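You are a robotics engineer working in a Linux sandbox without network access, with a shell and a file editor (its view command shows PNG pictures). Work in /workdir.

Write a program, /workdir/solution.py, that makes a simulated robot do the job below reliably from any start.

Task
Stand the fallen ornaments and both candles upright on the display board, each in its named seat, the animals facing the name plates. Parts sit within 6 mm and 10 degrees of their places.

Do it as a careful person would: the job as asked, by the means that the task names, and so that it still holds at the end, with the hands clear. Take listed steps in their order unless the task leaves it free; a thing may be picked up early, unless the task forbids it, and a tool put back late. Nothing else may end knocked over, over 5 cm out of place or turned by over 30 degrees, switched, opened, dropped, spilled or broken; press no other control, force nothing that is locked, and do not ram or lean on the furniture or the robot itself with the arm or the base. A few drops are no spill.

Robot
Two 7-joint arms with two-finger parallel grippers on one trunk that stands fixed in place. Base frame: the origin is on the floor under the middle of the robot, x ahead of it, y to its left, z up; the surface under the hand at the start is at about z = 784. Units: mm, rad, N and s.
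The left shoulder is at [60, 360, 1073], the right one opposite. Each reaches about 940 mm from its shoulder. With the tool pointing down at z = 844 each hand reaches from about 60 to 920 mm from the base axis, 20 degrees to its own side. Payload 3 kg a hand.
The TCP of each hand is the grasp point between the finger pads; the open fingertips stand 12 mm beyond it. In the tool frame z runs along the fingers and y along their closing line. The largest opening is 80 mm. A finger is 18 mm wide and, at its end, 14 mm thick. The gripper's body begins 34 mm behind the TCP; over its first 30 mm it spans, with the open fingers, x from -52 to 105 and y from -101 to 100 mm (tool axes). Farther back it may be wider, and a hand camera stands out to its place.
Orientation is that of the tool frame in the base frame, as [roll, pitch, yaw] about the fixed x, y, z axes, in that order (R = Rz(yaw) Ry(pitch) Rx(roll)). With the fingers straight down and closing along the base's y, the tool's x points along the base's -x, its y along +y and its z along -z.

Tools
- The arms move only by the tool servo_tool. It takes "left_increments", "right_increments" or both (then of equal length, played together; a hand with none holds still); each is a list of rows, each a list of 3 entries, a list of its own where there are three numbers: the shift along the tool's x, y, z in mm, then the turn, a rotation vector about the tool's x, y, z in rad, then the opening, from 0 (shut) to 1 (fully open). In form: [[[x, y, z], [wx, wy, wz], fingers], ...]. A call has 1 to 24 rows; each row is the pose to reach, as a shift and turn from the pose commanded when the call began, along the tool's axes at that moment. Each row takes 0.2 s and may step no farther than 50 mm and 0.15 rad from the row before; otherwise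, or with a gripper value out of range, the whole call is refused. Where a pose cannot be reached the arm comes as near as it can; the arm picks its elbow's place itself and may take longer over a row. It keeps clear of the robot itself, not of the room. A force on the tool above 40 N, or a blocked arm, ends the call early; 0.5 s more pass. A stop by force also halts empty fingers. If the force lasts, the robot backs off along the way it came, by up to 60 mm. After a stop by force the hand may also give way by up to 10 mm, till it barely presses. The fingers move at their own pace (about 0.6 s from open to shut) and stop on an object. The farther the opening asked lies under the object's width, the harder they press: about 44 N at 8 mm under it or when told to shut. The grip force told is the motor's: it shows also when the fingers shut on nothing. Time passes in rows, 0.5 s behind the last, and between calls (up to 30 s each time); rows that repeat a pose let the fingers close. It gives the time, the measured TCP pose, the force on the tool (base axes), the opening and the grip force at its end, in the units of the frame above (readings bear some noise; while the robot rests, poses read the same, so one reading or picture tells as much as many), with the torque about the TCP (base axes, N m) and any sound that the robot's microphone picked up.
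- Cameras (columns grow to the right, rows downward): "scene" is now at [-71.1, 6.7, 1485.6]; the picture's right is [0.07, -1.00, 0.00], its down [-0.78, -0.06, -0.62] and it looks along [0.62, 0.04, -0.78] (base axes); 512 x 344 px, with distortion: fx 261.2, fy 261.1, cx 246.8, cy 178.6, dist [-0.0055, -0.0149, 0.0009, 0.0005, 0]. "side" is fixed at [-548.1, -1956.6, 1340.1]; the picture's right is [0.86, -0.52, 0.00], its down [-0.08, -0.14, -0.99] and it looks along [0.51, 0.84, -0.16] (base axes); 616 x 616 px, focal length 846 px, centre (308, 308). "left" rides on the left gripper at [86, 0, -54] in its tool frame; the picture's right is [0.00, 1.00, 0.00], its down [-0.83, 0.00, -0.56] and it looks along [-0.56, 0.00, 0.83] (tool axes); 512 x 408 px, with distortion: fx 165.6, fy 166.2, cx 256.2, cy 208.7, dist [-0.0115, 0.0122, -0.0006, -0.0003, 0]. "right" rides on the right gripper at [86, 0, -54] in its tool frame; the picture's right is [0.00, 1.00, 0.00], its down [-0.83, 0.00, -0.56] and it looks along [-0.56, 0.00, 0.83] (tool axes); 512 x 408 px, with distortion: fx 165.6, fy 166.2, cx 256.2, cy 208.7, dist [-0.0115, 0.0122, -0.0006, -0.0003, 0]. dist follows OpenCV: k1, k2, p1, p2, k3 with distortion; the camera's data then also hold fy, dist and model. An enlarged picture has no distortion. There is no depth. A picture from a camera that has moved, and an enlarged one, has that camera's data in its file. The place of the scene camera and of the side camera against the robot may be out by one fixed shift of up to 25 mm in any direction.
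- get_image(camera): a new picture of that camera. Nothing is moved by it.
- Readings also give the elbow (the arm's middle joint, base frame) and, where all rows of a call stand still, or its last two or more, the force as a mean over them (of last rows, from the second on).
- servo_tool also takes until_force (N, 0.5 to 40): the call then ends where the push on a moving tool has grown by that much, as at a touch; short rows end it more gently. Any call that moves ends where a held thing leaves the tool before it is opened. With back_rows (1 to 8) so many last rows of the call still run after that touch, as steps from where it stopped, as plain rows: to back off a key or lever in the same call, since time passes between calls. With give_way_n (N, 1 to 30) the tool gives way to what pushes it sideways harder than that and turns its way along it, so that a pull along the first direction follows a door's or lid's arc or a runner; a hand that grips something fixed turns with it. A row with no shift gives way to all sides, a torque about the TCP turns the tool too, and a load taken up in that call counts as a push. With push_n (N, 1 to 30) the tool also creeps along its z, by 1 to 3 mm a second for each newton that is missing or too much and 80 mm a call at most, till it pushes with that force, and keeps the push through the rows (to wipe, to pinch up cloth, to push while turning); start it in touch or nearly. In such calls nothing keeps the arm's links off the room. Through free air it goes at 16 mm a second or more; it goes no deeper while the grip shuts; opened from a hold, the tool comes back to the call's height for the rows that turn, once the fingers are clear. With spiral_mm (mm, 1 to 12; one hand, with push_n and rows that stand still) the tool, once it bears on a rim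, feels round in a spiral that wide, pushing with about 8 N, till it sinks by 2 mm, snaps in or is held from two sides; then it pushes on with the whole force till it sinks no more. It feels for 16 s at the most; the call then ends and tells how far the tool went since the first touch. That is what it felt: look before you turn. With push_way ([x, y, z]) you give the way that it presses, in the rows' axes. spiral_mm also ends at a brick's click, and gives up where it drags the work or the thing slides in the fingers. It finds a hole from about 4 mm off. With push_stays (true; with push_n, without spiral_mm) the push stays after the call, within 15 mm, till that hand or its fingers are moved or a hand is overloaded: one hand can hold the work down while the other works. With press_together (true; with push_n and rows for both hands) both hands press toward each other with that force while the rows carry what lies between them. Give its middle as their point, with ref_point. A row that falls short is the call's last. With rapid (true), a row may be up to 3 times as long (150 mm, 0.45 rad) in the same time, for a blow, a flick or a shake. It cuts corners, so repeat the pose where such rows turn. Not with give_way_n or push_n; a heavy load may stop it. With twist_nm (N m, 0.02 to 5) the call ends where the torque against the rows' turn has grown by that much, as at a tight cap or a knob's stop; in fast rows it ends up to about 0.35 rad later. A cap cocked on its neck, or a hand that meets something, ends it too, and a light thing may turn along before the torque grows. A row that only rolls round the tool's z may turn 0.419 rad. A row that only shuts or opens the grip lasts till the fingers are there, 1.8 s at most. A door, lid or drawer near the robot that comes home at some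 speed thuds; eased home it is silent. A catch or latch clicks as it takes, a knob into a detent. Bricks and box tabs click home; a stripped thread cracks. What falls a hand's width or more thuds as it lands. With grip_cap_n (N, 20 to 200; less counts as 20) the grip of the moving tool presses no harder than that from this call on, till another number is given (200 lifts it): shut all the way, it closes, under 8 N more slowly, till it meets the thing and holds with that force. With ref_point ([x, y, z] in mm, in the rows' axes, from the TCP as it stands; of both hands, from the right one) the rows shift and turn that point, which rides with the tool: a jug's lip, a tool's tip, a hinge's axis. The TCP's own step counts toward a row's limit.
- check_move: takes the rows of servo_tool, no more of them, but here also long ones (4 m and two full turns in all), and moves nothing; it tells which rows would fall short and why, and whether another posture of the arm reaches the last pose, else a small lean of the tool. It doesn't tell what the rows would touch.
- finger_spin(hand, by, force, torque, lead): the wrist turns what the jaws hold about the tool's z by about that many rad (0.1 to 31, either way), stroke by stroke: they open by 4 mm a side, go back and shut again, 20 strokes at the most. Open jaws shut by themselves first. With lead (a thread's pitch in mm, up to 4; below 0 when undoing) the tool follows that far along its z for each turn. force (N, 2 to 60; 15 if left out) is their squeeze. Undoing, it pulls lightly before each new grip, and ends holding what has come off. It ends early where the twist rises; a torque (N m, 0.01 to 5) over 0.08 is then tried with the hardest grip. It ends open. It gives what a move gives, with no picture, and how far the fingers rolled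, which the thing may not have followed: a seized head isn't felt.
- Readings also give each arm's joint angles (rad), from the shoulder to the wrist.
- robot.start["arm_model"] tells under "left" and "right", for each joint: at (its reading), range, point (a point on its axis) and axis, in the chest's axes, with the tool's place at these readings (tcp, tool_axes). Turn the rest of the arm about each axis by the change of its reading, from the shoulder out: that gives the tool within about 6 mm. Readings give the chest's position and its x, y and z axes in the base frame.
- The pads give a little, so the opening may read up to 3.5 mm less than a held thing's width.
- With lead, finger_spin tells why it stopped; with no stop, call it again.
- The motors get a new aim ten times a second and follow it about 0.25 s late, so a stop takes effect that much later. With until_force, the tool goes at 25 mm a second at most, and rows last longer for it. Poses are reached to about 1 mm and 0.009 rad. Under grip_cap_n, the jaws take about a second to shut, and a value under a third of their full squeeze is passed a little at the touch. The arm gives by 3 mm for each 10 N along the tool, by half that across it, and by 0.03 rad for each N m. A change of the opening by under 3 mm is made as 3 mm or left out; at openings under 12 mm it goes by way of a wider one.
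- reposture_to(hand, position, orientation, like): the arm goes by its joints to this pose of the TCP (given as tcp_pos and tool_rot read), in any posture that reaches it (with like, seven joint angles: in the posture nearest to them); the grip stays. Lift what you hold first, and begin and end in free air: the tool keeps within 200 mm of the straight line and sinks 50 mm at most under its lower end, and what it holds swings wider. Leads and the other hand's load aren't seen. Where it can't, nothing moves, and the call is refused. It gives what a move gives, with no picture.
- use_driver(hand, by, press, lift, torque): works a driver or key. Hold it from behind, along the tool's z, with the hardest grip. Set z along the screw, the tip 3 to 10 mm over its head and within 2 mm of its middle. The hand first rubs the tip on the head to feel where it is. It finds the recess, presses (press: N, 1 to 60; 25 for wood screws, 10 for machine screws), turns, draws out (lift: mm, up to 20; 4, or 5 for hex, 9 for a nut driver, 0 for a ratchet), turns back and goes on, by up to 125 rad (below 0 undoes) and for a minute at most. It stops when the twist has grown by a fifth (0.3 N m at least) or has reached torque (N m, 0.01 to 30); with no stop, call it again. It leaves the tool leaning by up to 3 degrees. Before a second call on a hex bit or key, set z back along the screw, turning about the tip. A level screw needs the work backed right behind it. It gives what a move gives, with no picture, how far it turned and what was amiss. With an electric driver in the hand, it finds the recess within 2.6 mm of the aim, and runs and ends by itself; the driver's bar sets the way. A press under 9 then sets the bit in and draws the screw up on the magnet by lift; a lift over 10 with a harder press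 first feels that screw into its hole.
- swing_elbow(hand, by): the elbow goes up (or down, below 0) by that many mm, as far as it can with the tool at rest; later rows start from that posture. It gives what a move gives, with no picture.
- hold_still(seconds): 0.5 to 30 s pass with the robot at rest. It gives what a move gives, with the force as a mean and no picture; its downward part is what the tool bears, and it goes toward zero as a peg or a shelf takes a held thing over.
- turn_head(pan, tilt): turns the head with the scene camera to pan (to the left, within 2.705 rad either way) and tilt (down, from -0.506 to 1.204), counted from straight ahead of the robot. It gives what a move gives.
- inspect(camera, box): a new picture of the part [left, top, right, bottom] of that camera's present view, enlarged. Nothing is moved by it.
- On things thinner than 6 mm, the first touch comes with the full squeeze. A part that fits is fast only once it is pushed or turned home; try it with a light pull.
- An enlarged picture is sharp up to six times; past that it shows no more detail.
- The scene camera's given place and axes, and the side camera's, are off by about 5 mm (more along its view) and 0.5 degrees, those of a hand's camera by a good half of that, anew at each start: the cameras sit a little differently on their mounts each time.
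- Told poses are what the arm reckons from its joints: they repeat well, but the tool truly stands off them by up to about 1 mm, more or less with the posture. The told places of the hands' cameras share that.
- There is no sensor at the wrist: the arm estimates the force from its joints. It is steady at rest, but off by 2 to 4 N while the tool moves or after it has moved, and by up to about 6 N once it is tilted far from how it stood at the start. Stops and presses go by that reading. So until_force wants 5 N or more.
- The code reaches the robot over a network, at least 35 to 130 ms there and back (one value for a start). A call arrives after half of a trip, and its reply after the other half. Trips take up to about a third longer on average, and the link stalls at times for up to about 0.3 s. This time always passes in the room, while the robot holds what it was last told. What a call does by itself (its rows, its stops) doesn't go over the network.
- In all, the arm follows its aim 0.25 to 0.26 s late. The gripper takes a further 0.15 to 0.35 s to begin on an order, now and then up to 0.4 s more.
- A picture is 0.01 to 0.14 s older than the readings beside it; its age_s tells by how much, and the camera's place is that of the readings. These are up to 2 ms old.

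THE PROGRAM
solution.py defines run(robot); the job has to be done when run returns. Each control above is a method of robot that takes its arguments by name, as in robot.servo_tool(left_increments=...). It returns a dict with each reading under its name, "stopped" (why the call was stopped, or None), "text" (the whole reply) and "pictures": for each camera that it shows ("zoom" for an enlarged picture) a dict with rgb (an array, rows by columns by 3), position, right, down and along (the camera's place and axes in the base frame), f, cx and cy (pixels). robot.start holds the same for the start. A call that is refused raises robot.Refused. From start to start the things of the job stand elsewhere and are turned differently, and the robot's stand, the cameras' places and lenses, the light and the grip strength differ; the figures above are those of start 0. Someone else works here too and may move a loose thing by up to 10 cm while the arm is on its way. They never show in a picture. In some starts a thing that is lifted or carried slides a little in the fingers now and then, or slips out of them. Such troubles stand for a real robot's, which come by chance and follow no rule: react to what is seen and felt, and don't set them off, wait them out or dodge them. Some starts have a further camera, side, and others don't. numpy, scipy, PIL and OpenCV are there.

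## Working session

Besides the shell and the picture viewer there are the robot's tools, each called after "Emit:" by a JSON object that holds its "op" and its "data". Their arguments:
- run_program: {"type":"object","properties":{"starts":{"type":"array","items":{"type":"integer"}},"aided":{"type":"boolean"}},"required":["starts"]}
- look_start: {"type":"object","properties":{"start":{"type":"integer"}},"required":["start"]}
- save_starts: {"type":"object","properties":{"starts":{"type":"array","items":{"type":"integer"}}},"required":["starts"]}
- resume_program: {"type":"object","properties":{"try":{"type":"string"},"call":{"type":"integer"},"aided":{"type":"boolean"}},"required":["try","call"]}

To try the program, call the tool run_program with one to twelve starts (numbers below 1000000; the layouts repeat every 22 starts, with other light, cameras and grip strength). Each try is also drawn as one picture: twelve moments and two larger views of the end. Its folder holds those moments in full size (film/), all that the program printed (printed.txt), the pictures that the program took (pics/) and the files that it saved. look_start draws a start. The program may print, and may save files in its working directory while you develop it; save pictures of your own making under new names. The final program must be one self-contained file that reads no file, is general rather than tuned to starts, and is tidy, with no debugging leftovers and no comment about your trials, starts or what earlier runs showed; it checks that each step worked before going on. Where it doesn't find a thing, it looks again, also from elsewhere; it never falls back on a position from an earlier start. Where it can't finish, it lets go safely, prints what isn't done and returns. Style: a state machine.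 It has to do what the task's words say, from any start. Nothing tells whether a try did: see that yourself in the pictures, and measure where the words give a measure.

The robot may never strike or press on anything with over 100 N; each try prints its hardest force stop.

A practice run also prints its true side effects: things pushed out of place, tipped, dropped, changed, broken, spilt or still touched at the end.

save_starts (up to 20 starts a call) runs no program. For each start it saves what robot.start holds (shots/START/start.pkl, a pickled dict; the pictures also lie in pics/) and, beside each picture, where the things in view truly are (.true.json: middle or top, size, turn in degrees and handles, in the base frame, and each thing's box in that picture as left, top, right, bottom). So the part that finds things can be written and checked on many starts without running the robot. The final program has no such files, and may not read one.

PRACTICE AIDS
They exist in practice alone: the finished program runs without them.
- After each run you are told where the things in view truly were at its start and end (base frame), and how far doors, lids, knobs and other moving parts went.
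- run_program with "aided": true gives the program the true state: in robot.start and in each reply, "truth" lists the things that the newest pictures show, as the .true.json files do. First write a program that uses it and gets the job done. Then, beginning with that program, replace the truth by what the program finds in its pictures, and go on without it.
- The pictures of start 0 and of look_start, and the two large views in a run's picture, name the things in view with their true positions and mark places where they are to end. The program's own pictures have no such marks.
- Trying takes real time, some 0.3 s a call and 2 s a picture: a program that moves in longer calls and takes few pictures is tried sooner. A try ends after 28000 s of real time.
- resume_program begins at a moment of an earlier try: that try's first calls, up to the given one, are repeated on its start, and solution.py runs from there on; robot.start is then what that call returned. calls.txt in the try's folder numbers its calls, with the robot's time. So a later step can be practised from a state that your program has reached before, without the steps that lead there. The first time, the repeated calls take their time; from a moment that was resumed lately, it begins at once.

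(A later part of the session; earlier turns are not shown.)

```bash
cd /workdir && cat > /tmp/p1.py <<'E'
for g in SHAPES['flowers'].grasps: print(g.tool[:3,3].round(),g.tool[:3,2].round(1),'cam z',g.tool[2,0].round(1),round(g.lean),round(g.width),round(g.cost,2))
E
tools/run.sh /tmp/p1.py | awk 'NR%1==0' | head -70; tools/run.sh dev/view.py 024_start0 202 203 204 205 207 209 211 212 193 194 191 192
```

```text
[-22.   0.  24.] [ 1.  0. -0.] cam z -1.0 90 60 0.38
[-26.   0.  24.] [ 1.  0. -0.] cam z -1.0 90 60 0.96
[-22.   0.  24.] [ 1.   0.  -0.1] cam z -1.0 84 60 0.97
[-26.   0.  25.] [ 1.   0.  -0.1] cam z -1.0 84 60 0.96
[-22.   0.  30.] [ 1.  0. -0.] cam z -1.0 90 63 0.32
[-26.   0.  30.] [ 1.  0. -0.] cam z -1.0 90 63 0.9
[ -0. -22.  24.] [ 0.  1. -0.] cam z -1.0 90 60 0.38
[ -0. -26.  24.] [ 0.  1. -0.] cam z -1.0 90 60 0.96
[ -0. -22.  24.] [ 0.   1.  -0.1] cam z -1.0 84 60 0.38
[ -0. -26.  25.] [ 0.   1.  -0.1] cam z -1.0 84 60 0.96
[ -0. -22.  25.] [ 0.   1.  -0.2] cam z -1.0 78 60 0.96
[ -0. -26.  25.] [ 0.   1.  -0.2] cam z -1.0 78 60 0.96
[  0. -22.  30.] [ 0.  1. -0.] cam z -1.0 90 63 0.32
[  0. -26.  30.] [ 0.  1. -0.] cam z -1.0 90 63 0.9
[  0. -22.  30.] [ 0.   1.  -0.1] cam z -1.0 84 63 0.32
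[  0. -26.  31.] [ 0.   1.  -0.1] cam z -1.0 84 63 0.9
[  0. -26.  31.] [ 0.   1.  -0.2] cam z -1.0 78 63 1.58
[  0. -22.  40.] [ 0.  1. -0.] cam z -1.0 90 65 0.22
[  0. -26.  40.] [ 0.  1. -0.] cam z -1.0 90 65 0.8
[  0. -22.  40.] [ 0.   1.  -0.1] cam z -1.0 84 66 0.31
[  0. -26.  41.] [ 0.   1.  -0.1] cam z -1.0 84 66 0.8
[ -0. -22.  62.] [ 0.  1. -0.] cam z -1.0 90 71 0.0
[  0. -26.  62.] [ 0.  1. -0.] cam z -1.0 90 71 0.58
[  0. -22.  62.] [ 0.   1.  -0.1] cam z -1.0 84 71 0.02
[  0. -26.  63.] [ 0.   1.  -0.1] cam z -1.0 84 72 0.59
[  0. -26.  63.] [ 0.   1.  -0.2] cam z -1.0 78 72 1.25
[22.  0. 24.] [-1.  0. -0.] cam z -1.0 90 60 0.38
[26.  0. 24.] [-1.  0. -0.] cam z -1.0 90 60 0.96
[22.  0. 24.] [-1.  0. -0.] cam z 1.0 90 60 0.38
[26.  0. 24.] [-1.  0. -0.] cam z 1.0 90 60 0.96
[22.  0. 24.] [-1.   0.  -0.1] cam z -1.0 84 60 0.38
[26.  0. 25.] [-1.   0.  -0.1] cam z -1.0 84 60 0.96
[22.  0. 24.] [-1.   0.  -0.1] cam z 1.0 84 60 0.38
[26.  0. 25.] [-1.   0.  -0.1] cam z 1.0 84 60 0.96
[22. -0. 25.] [-1.   0.  -0.2] cam z -1.0 78 60 0.38
[26.  0. 25.] [-1.   0.  -0.2] cam z -1.0 78 60 0.96
[22. -0. 25.] [-1.   0.  -0.2] cam z 1.0 78 60 0.38
[26.  0. 25.] [-1.   0.  -0.2] cam z 1.0 78 60 0.96
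[22.  0. 30.] [-1.  0. -0.] cam z -1.0 90 63 0.32
[26.  0. 30.] [-1.  0. -0.] cam z -1.0 90 63 0.9
[22.  0. 30.] [-1.  0. -0.] cam z 1.0 90 63 0.32
[26.  0. 30.] [-1.  0. -0.] cam z 1.0 90 63 0.9
[22.  0. 30.] [-1.   0.  -0.1] cam z -1.0 84 63 0.32
[26.  0. 31.] [-1.   0.  -0.1] cam z -1.0 84 63 0.9
[22.  0. 30.] [-1.   0.  -0.1] cam z 1.0 84 63 0.32
[26.  0. 31.] [-1.   0.  -0.1] cam z 1.0 84 63 0.9
[22.  0. 31.] [-1.   0.  -0.2] cam z -1.0 78 63 0.32
[26.  0. 31.] [-1.   0.  -0.2] cam z -1.0 78 63 0.9
[22.  0. 31.] [-1.   0.  -0.2] cam z 1.0 78 63 0.32
[26.  0. 31.] [-1.   0.  -0.2] cam z 1.0 78 63 0.9
[22.  0. 40.] [-1.  0. -0.] cam z -1.0 90 65 0.22
[26.  0. 40.] [-1.  0. -0.] cam z -1.0 90 65 0.8
[22.  0. 40.] [-1.  0. -0.] cam z 1.0 90 65 0.22
[26.  0. 40.] [-1.  0. -0.] cam z 1.0 90 65 0.8
[22.  0. 40.] [-1.   0.  -0.1] cam z -1.0 84 66 0.22
[26.  0. 41.] [-1.   0.  -0.1] cam z -1.0 84 66 0.8
[22.  0. 40.] [-1.   0.  -0.1] cam z 1.0 84 66 0.22
[26.  0. 41.] [-1.   0.  -0.1] cam z 1.0 84 66 0.8
[22.  0. 41.] [-1.   0.  -0.2] cam z -1.0 78 66 0.22
[26.  0. 41.] [-1.   0.  -0.2] cam z -1.0 78 66 0.8
[22.  0. 41.] [-1.   0.  -0.2] cam z 1.0 78 66 0.22
[26.  0. 41.] [-1.   0.  -0.2] cam z 1.0 78 66 0.8
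[22. -0. 62.] [-1.  0. -0.] cam z -1.0 90 71 0.0
[26.  0. 62.] [-1.  0. -0.] cam z -1.0 90 71 0.58
[22. -0. 62.] [-1.  0. -0.] cam z 1.0 90 71 0.0
[26.  0. 62.] [-1.  0. -0.] cam z 1.0 90 71 0.58
[22.  0. 62.] [-1.   0.  -0.1] cam z -1.0 84 71 0.01
[26.  0. 63.] [-1.   0.  -0.1] cam z -1.0 84 72 0.59
[22.  0. 62.] [-1.   0.  -0.1] cam z 1.0 84 71 0.01
[26.  0. 63.] [-1.   0.  -0.1] cam z 1.0 84 72 0.59
```

View /workdir/viz/m.png

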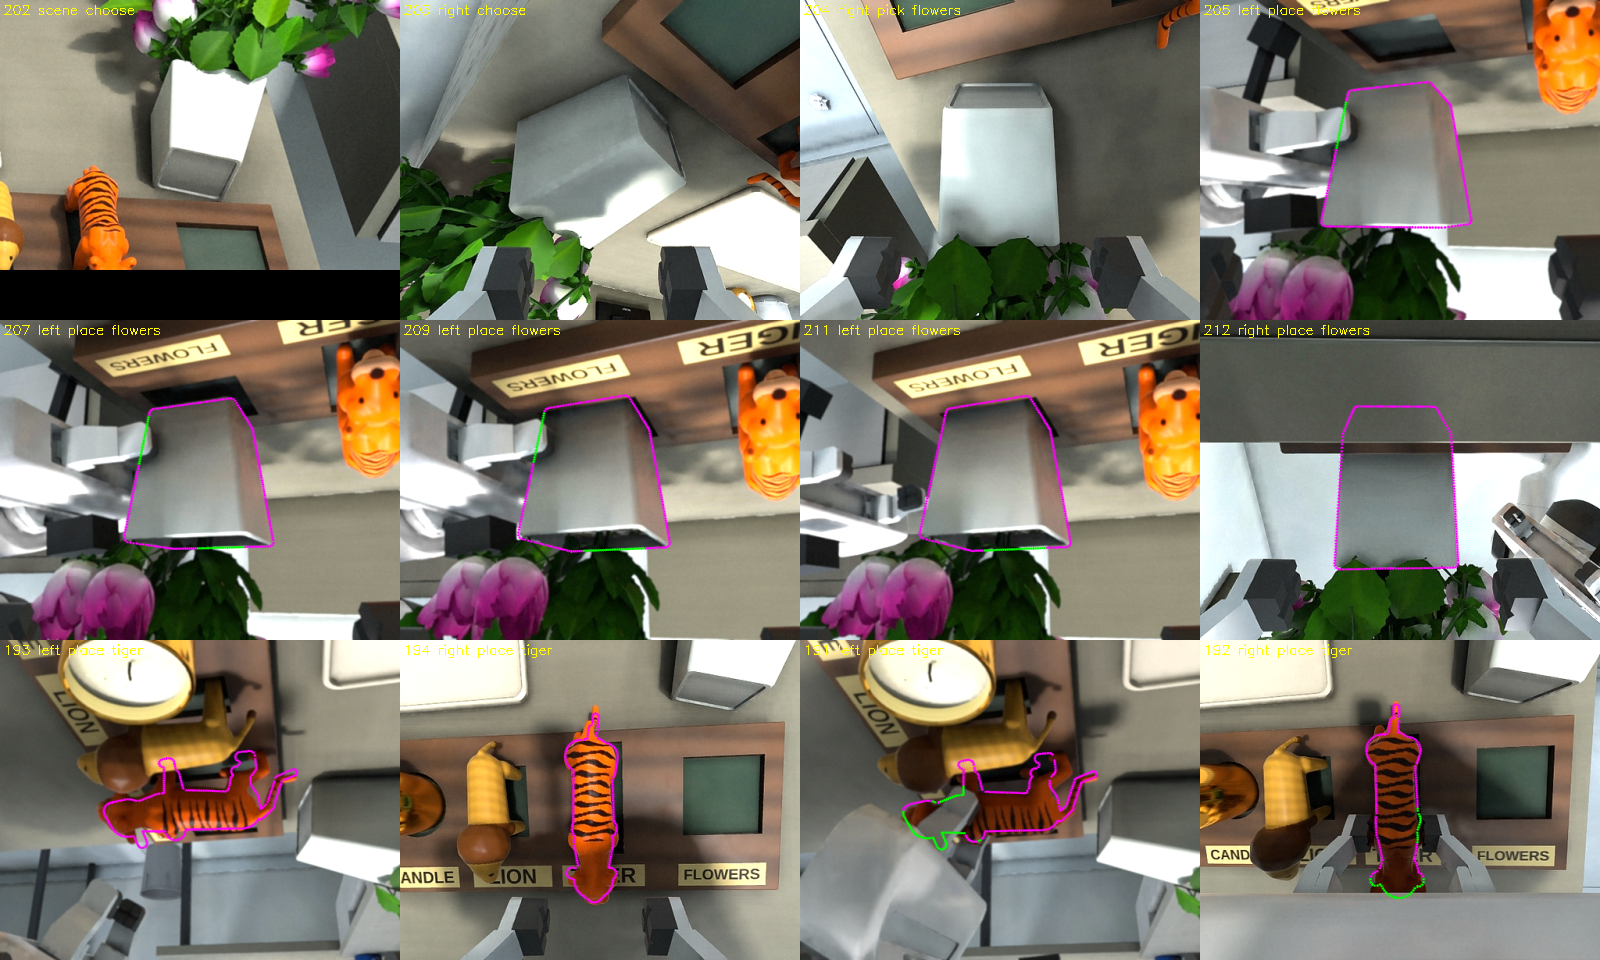

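```bash
cd /workdir && cat > /tmp/p1.py <<'E'
d=load_rec('024_start0'); ims=[]
idx=[i for i,(c,t) in enumerate(d['tags']) if t=='turn tiger']; print(idx,[d['tags'][i][0][0] for i in idx])
for i in idx:
    v=d['view'](i); r=v.rec; f=[h[4] for h in r['hands'].values() if h[3]][0]
    if r['hands'][r['cam']][3]: continue
    p=SHAPES['tiger'].outline(f,v.eye,3)[0]; im=draw(v,p,330,cols=v.sees(p)); cv2.putText(im,str(i),(3,14),0,.5,(0,255,255),1); ims.append(im)
while len(ims)%5: ims.append(ims[0]*0)
cv2.imwrite('/workdir/viz/m.png',np.vstack([np.hstack(ims[i:i+5]) for i in range(0,len(ims),5)]))
E
tools/run.sh /tmp/p1.py
```

```text
[145, 146, 147, 148, 149, 150, 151, 152, 153, 154, 155, 156, 157, 158, 159, 160, 161, 162, 163, 164, 165, 166, 167, 168, 169, 170] ['r', 'r', 'r', 'l', 'r', 'r', 'r', 'r', 'l', 'r', 'r', 'r', 'r', 'l', 'r', 'r', 'r', 'r', 'l', 'r', 'r', 'l', 'r', 'r', 'l', 'r']
```

View /workdir/viz/m.png

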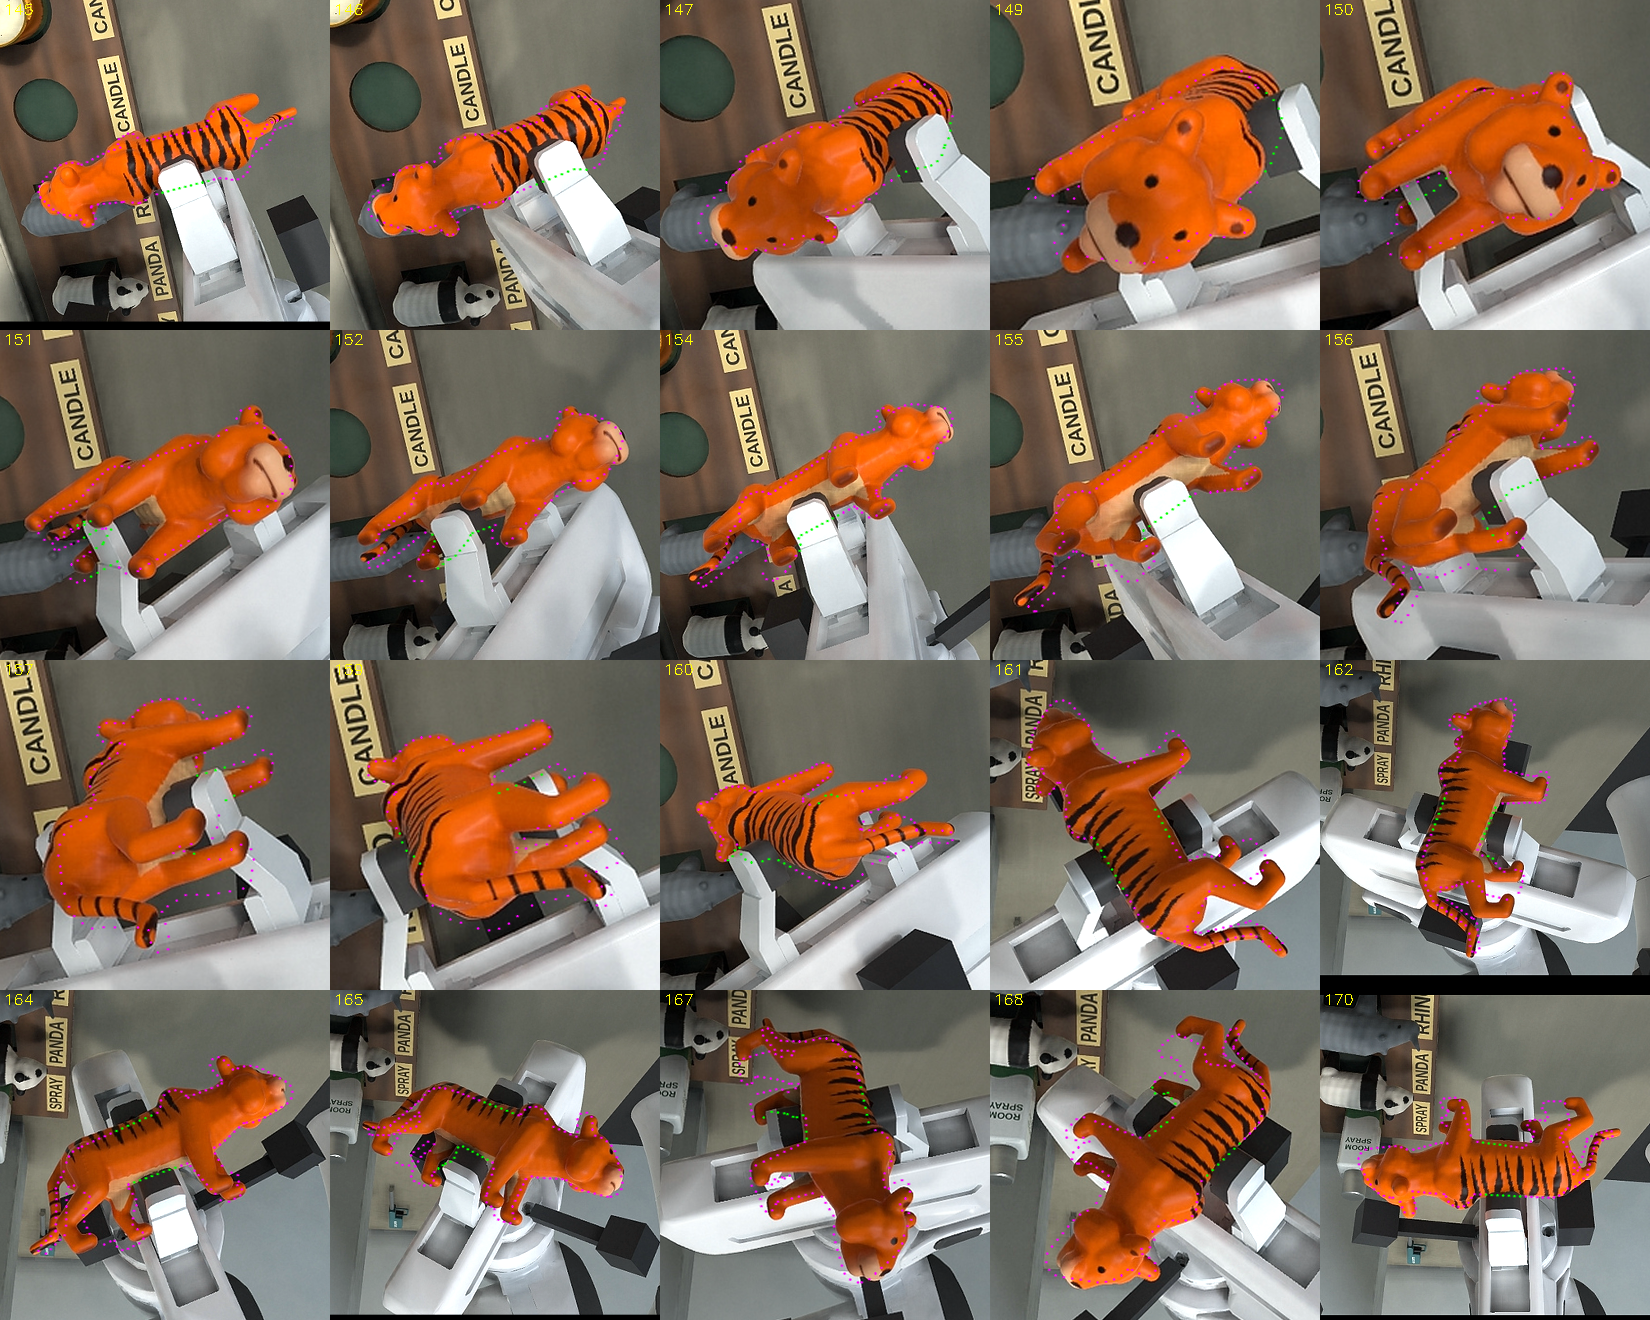

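```bash
cd /workdir && cat > /tmp/p1.py <<'E'
sh=SHAPES['tiger']; sets=[]
g=np.mgrid[-80:80:1.,-26:26:1.,-10:68:1.].reshape(3,-1).T; dims=(160,52,78)
for run in ('024_start0','024_start2'):
    d=load_rec(run); V=[d['view'](i) for i,(c,t) in enumerate(d['tags']) if t=='turn tiger']
    for v in V:
        h=[h for h in v.rec['hands'].values() if h[3]][0]; v.f=h[4]; v.own=bool(v.rec['hands'][v.rec['cam']][3])
    miss=np.zeros(len(g)); cnt=np.zeros(len(g))
    for v in V:
        if v.own: continue
        t=v.tones-v.camera.cast; m=((t[...,1]>0.5)&(t[...,2]<-0.35)).astype(np.uint8)
        m=ndimage.binary_fill_holes(cv2.morphologyEx(m,cv2.MORPH_CLOSE,cv2.getStructuringElement(2,(11,11)))).astype(np.float32)
        P=apply(v.f,g); s=v.sample(m,P.reshape(160*52,78,3)).ravel(); ok=v.inside(P)&~v.boxes.cut(v.eye,P,2.5)
        miss+=ok*(s<.5); cnt+=ok
    vol=((miss<=1)&(cnt>4)).reshape(dims); sets.append(vol)
np.save('/tmp/tigervol.npy',np.array(sets))
def panel(vol,ax,flip,ext):
    im=vol.sum(ax).astype(np.float32); im=np.clip(im/ im.max()*200+55*(im>0),0,255).astype(np.uint8).T[::-1]; im=cv2.cvtColor(cv2.resize(im,None,fx=5,fy=5,interpolation=0),cv2.COLOR_GRAY2BGR)
    (a0,a1),(b0,b1)=ext
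    for a in range(-80,81,10):
        if a0<=a<a1: cv2.line(im,((a-a0)*5+2,0),((a-a0)*5+2,999),(0,90,0),1); cv2.putText(im,str(a),((a-a0)*5-6,10),0,.33,(0,255,255))
        if b0<=a<b1: cv2.line(im,(0,(b1-a)*5-3),(999,(b1-a)*5-3),(0,90,0),1); cv2.putText(im,str(a),(0,(b1-a)*5),0,.33,(0,255,255))
    return im
ex=((-80,80),(-26,26),(-10,68)); out=[]
for vol in sets:
    L,R=vol.copy(),vol.copy(); L[:,:26]=0; R[:,26:]=0; low=vol.copy(); low[:,:,22:]=0
    out.append(np.vstack([panel(L,1,0,(ex[0],ex[2])),panel(R,1,0,(ex[0],ex[2])),panel(vol,2,0,(ex[0],ex[1])),panel(low,2,0,(ex[0],ex[1]))]))
cv2.imwrite('/workdir/viz/m.png',np.hstack(out))
E
tools/run.sh /tmp/p1.py
```

```text
(no output)
```

View /workdir/viz/m.png

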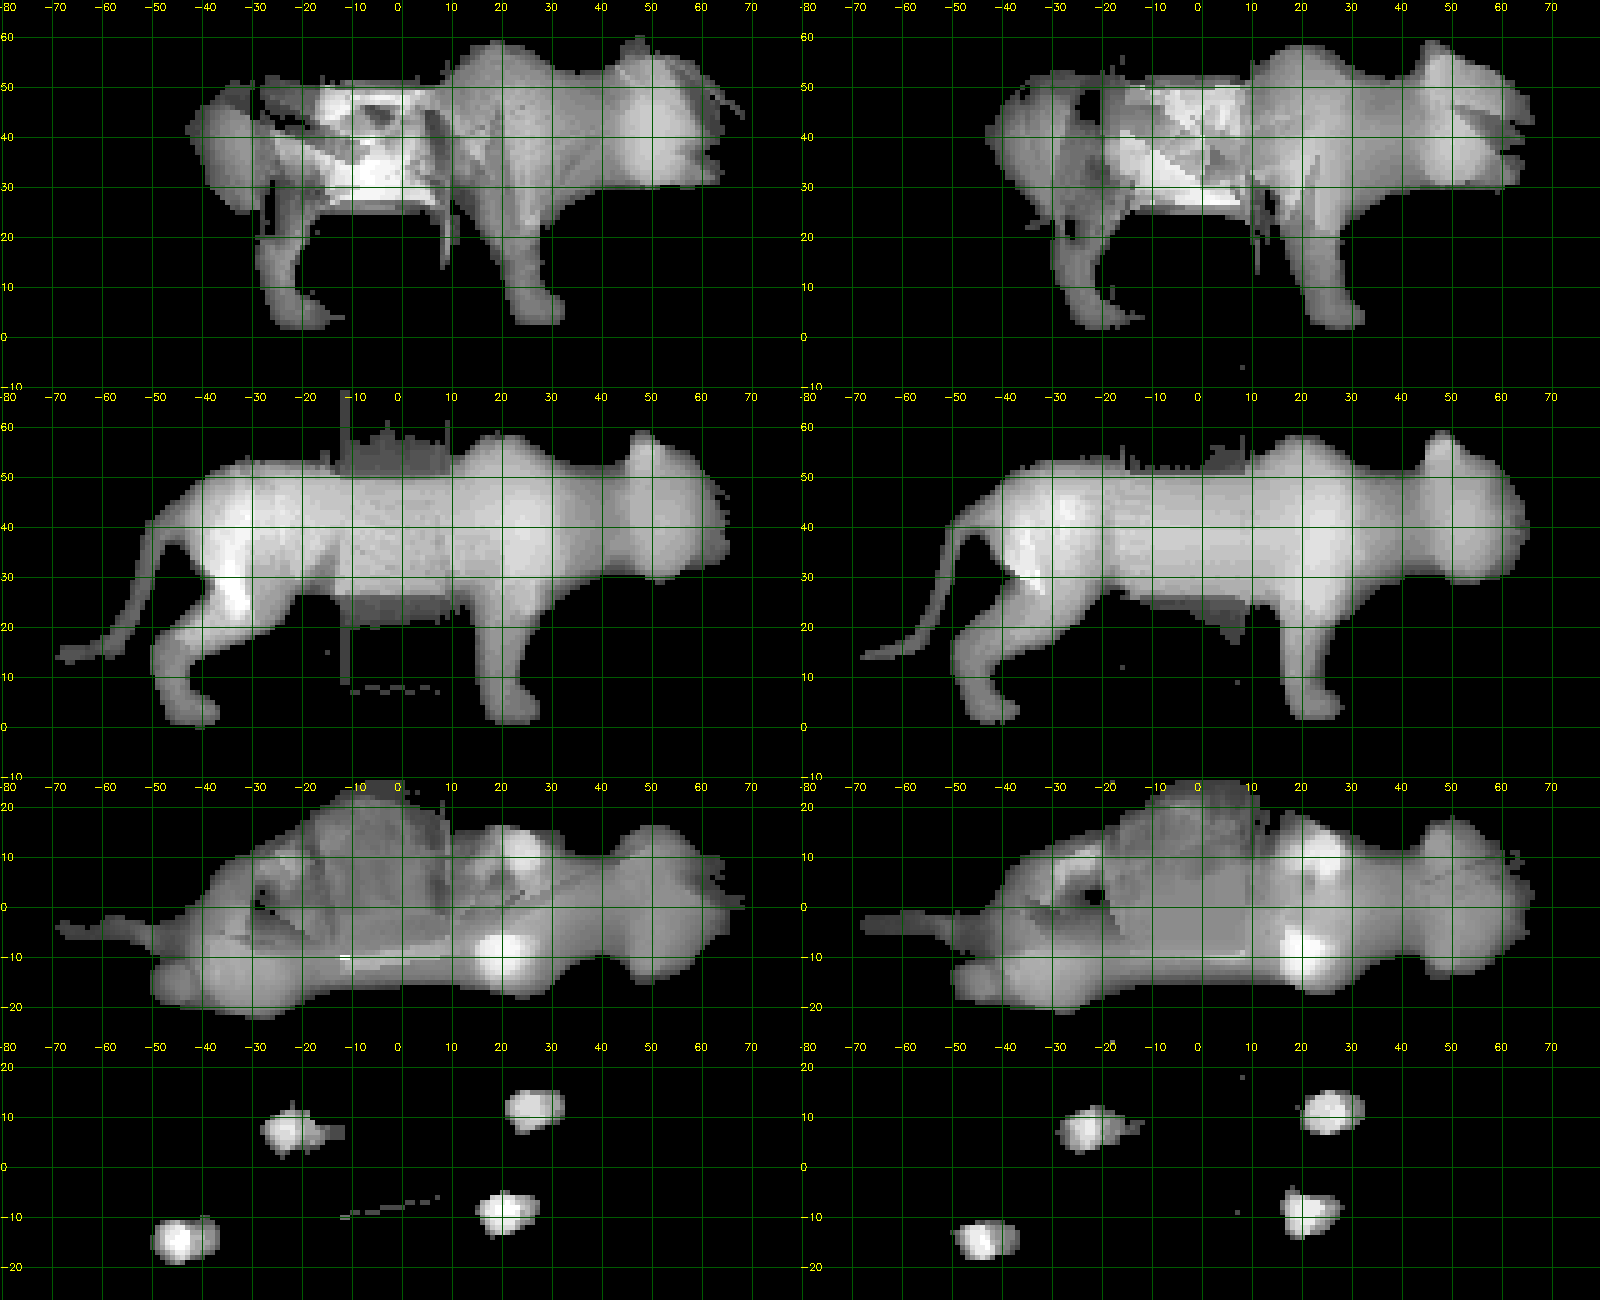

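```bash
cd /workdir && cat > dev/bundle.py <<'E'
from scipy.optimize import least_squares
def held(v): return [h[4] for h in v.rec['hands'].values() if h[3]][0]
def mk(parts,old): return Shape(parts,old.sign,SIDE_RESTS,[])
def bundle(name,parts,groups,fixed=(),reaches=(4,3,2,1.5,1.5,1.2)):
    """groups: lists of (view, frame) that share one pose error"""
    old=SHAPES[name]; S0=np.vstack([s for _,_,s in parts]).astype(float); ends=np.cumsum([0]+[len(s) for _,_,s in parts])
    free=np.ones(S0.shape,bool); free[S0[:,1]==0,1]=False
    for k in fixed: free[k]=False
    nS=free.sum(); nG=len(groups); items=[(g,v,f) for g,G in enumerate(groups) for v,f in G]; nV=len(items)
    x=np.zeros(nS+6*nG+3*nV); prior=np.r_[np.full(nS,2.5),np.tile([4,4,4,.08,.08,.08],nG),np.full(3*nV,.4)]
    owner=[(k,side) for k,(_,kind,_) in enumerate(parts) for side in (1,-1)[:1+kind]]
    def unpack(x):
        S=S0.copy(); S[free]+=x[:nS]; G=[twist(t) for t in x[nS:nS+6*nG].reshape(-1,6)]
        return S,[shifted(f@G[g],s) for (g,v,f),s in zip(items,x[nS+6*nG:].reshape(-1,3))]
    ts=np.linspace(0,1,13)[:,None]
    for reach in reaches:
        S,F=unpack(x); sh=mk([(c,k,S[a:b]) for (c,k,_),a,b in zip(parts,ends,ends[1:])],old); R=[]
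        for n,((g,v,_),f) in enumerate(zip(items,F)):
            p,nr,pt=sh.outline(f,v.eye,2.0); s=v.sees(p,getattr(v,'screens',()))&~v.camera.cell.in_board(p); p,nr,pt=p[s],nr[s],pt[s]
            if len(p)<10: continue
            o,c=v.edges(p,nr,reach,np.zeros((len(p),3))); k=c>.5; q=p+nr*o[:,None]; L=inverse(f); own=np.array(owner)[pt]
            A,B=S[ends[own[:,0]]].copy(),S[ends[own[:,0]+1]-1].copy(); A[:,1]*=own[:,1]; B[:,1]*=own[:,1]
            e,ray=apply(L,v.eye),unit(q-v.eye)@f[:3,:3]; C=A[:,None]*(1-ts)+B[:,None]*ts; rel=C[...,:3]-e; perp=rel-ray[:,None]*np.einsum('ntk,nk->nt',rel,ray)[...,None]
            t=ts[(np.linalg.norm(perp,axis=2)-C[...,3]).argmin(1),0]; nl=nr@f[:3,:3]; J=np.zeros((len(p),)+S.shape); gr=np.c_[nl*np.c_[np.ones(len(p)),own[:,1],np.ones(len(p))],np.ones(len(p))]
            np.add.at(J,(np.arange(len(p)),ends[own[:,0]]),gr*(1-t)[:,None]); np.add.at(J,(np.arange(len(p)),ends[own[:,0]+1]-1),gr*t[:,None])
            row=np.zeros((len(p),len(x))); row[:,:nS]=J[:,free]; row[:,nS+6*g:nS+6*g+6]=sensitivity(f,p,nr); row[:,nS+6*nG+3*n:nS+6*nG+3*n+3]=nr
            w=np.sqrt(c*k/(1+(o/(.4*reach))**2))/.8; R.append((row*w[:,None],o*w,o[k]))
        A=np.vstack([r[0] for r in R]+[np.diag(1/prior)]); b=np.concatenate([r[1] for r in R]+[-x/prior]); x+=np.linalg.lstsq(A,b,rcond=None)[0]
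        o=np.concatenate([r[2] for r in R]); print(reach,len(o),'median',np.median(np.abs(o)).round(2),'within .6',(np.abs(o)<.6).mean().round(2))
    S,F=unpack(x); return [(c,k,S[a:b]) for (c,k,_),a,b in zip(parts,ends,ends[1:])],[(v,f) for (_,v,_),f in zip(items,F)]
def regauge(parts,VF,feet):
    """level by the feet (part numbers, lowest sphere of each), origin in the middle of the footprint"""
    P=np.array([s[np.argmin(s[:,2]-s[:,3])] for s in [parts[k][2] for k in feet]]); a=np.polyfit(P[:,0],P[:,2]-P[:,3],1); print('soles',P[:,0],P[:,2]-P[:,3])
    T=inverse(pose(turn(Y,-math.degrees(math.atan(a[0]))),(0,0,a[1]))); new=[(c,k,move_balls(T,s)) for c,k,s in parts]
    B=mk(new,SHAPES['lion']).balls; B=B[(B[:,2]-B[:,3]<6)]; r=np.sqrt(B[:,3]**2-np.maximum(B[:,2]-6,0)**2); lo,hi=(B[:,:2]-r[:,None]).min(0),(B[:,:2]+r[:,None]).max(0); print('footprint',lo,hi,hi-lo)
    T=shifted(T,(-(lo[0]+hi[0])/2,0,0)); print('gauge',six(T))
    return [(c,k,move_balls(T,s)) for c,k,s in parts],[(v,f@inverse(T)) for v,f in VF]
def report(name,parts,VF,n=20):
    for c,k,s in parts: print(f'        ("{c}", {("ONE","PAIR")[k]}, {[tuple(0 if a==0 else float(a) for a in r.round(1)) for r in s]}),')
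    sh=mk(parts,SHAPES[name]); print('size',(sh.spheres[:,:3]-sh.spheres[:,3:]).min(0),(sh.spheres[:,:3]+sh.spheres[:,3:]).max(0)); ims=[]
    print('agreement',np.array([agreement(sh,f,v) for v,f in VF]))
    for v,f in VF[::max(1,len(VF)//n)][:n]:
        p=sh.outline(f,v.eye,2.5)[0]; im=draw(v,p,300,cols=v.sees(p)); cv2.putText(im,str(v.number),(3,14),0,.5,(0,255,255),1); ims.append(im)
    while len(ims)%5: ims.append(ims[0]*0)
    cv2.imwrite('/workdir/viz/m.png',np.vstack([np.hstack(ims[i:i+5]) for i in range(0,len(ims),5)]))
E
cat > /tmp/p1.py <<'E'
o="orange"
parts=[(o,ONE,[(-29,0,40,12.5),(14,0,38,13)]),(o,PAIR,[(20,5,51,7),(22,8,38,8.5)]),(o,ONE,[(26,0,39,13),(44,0,41,10.5)]),(o,ONE,[(53,0,42,12.5),(65,0,35.5,6)]),
(o,PAIR,[(51,8,37,7)]),(o,PAIR,[(47,11,56,3.4),(49,8,50,3.6)]),
(o,ONE,[(21,9.5,33,7),(25.5,10,6,4)]),(o,ONE,[(25.5,10,5.5,3.8),(30,10,5,3)]),
(o,ONE,[(21,-9.5,33,7),(19.5,-10,5,4)]),(o,ONE,[(19.5,-10,4.5,3.8),(24,-10,4,3)]),
(o,ONE,[(-29,7.5,39,10),(-24,9.5,21,5)]),(o,ONE,[(-24,9.7,21,4.5),(-24,10,7,3.8)]),(o,ONE,[(-23,10,5.5,3.8),(-17.5,10,4.5,3)]),
(o,ONE,[(-31,-7.5,39,10),(-34,-9.5,24,6)]),(o,ONE,[(-34,-9.7,23.5,5.5),(-46.5,-10,15,4)]),(o,ONE,[(-46.7,-10,15,3.8),(-45,-10,4.5,3.8)]),(o,ONE,[(-45,-10,4,3.6),(-40,-10,3.6,3)]),
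(o,ONE,[(-40,0,44,3),(-49,0,39,2.6)]),(o,ONE,[(-49.5,0,38,2.4),(-56,0,17,2.3)]),(o,ONE,[(-56,0,17,2.2),(-67,0,14.3,2.1)])]
parts=[(c,k,np.array(s,float)) for c,k,s in parts]; groups=[]
T=pose(turn(Z,4.07),(0,-2.3,0))@pose(None,Z*38)@pose(turn(X,2.3))@pose(None,-Z*38)
for run in ('024_start0','024_start2'):
    d=load_rec(run); groups.append([(v,held(v)@T) for v in [d['view'](i) for i,(c,t) in enumerate(d['tags']) if t=='turn tiger']])
parts,VF=bundle('tiger',parts,groups); parts,VF=regauge(parts,VF,(7,9,12,16)); report('tiger',parts,VF)
E
cat dev/bundle.py /tmp/p1.py > /tmp/p2.py; tools/run.sh /tmp/p2.py
```

```text
4 8457 median 0.96 within .6 0.34
3 8534 median 0.44 within .6 0.62
2 8549 median 0.32 within .6 0.73
1.5 8539 median 0.28 within .6 0.77
1.5 8574 median 0.27 within .6 0.78
1.2 8471 median 0.25 within .6 0.81
soles [ 30.6   23.82 -17.32 -40.28] [0.09 0.62 0.27 0.76]Traceback (most recent call last):
  File "/tmp/all_1720.py", line 2348, in <module>
    parts,VF=bundle('tiger',parts,groups); parts,VF=regauge(parts,VF,(7,9,12,16)); report('tiger',parts,VF)
                                                    ~~~~~~~^^^^^^^^^^^^^^^^^^^^^^
  File "/tmp/all_1720.py", line 2325, in regauge
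    B=mk(new,SHAPES['lion']).balls; B=B[(B[:,2]-B[:,3]<6)]; r=np.sqrt(B[:,3]**2-np.maximum(B[:,2]-6,0)**2); lo,hi=(B[:,:2]-r[:,None]).min(0),(B[:,:2]+r[:,None]).max(0); print('footprint',lo,hi,hi-lo)
      ~~^^^^^^^^^^^^^^^^^^^^
  File "/tmp/all_1720.py", line 2293, in mk
    def mk(parts,old): return Shape(parts,old.sign,SIDE_RESTS,[])
                              ~~~~~^^^^^^^^^^^^^^^^^^^^^^^^^^^^^^
  File "/tmp/all_1720.py", line 372, in __init__
    self.sign_centre = np.average(marked[:, :3], 0, marked[:, 3] ** 2)
                       ~~~~~~~~~~^^^^^^^^^^^^^^^^^^^^^^^^^^^^^^^^^^^^^
    raise ZeroDivisionError(
        "Weights sum to zero, can't be normalized")
ZeroDivisionError: Weights sum to zero, can't be normalized
```

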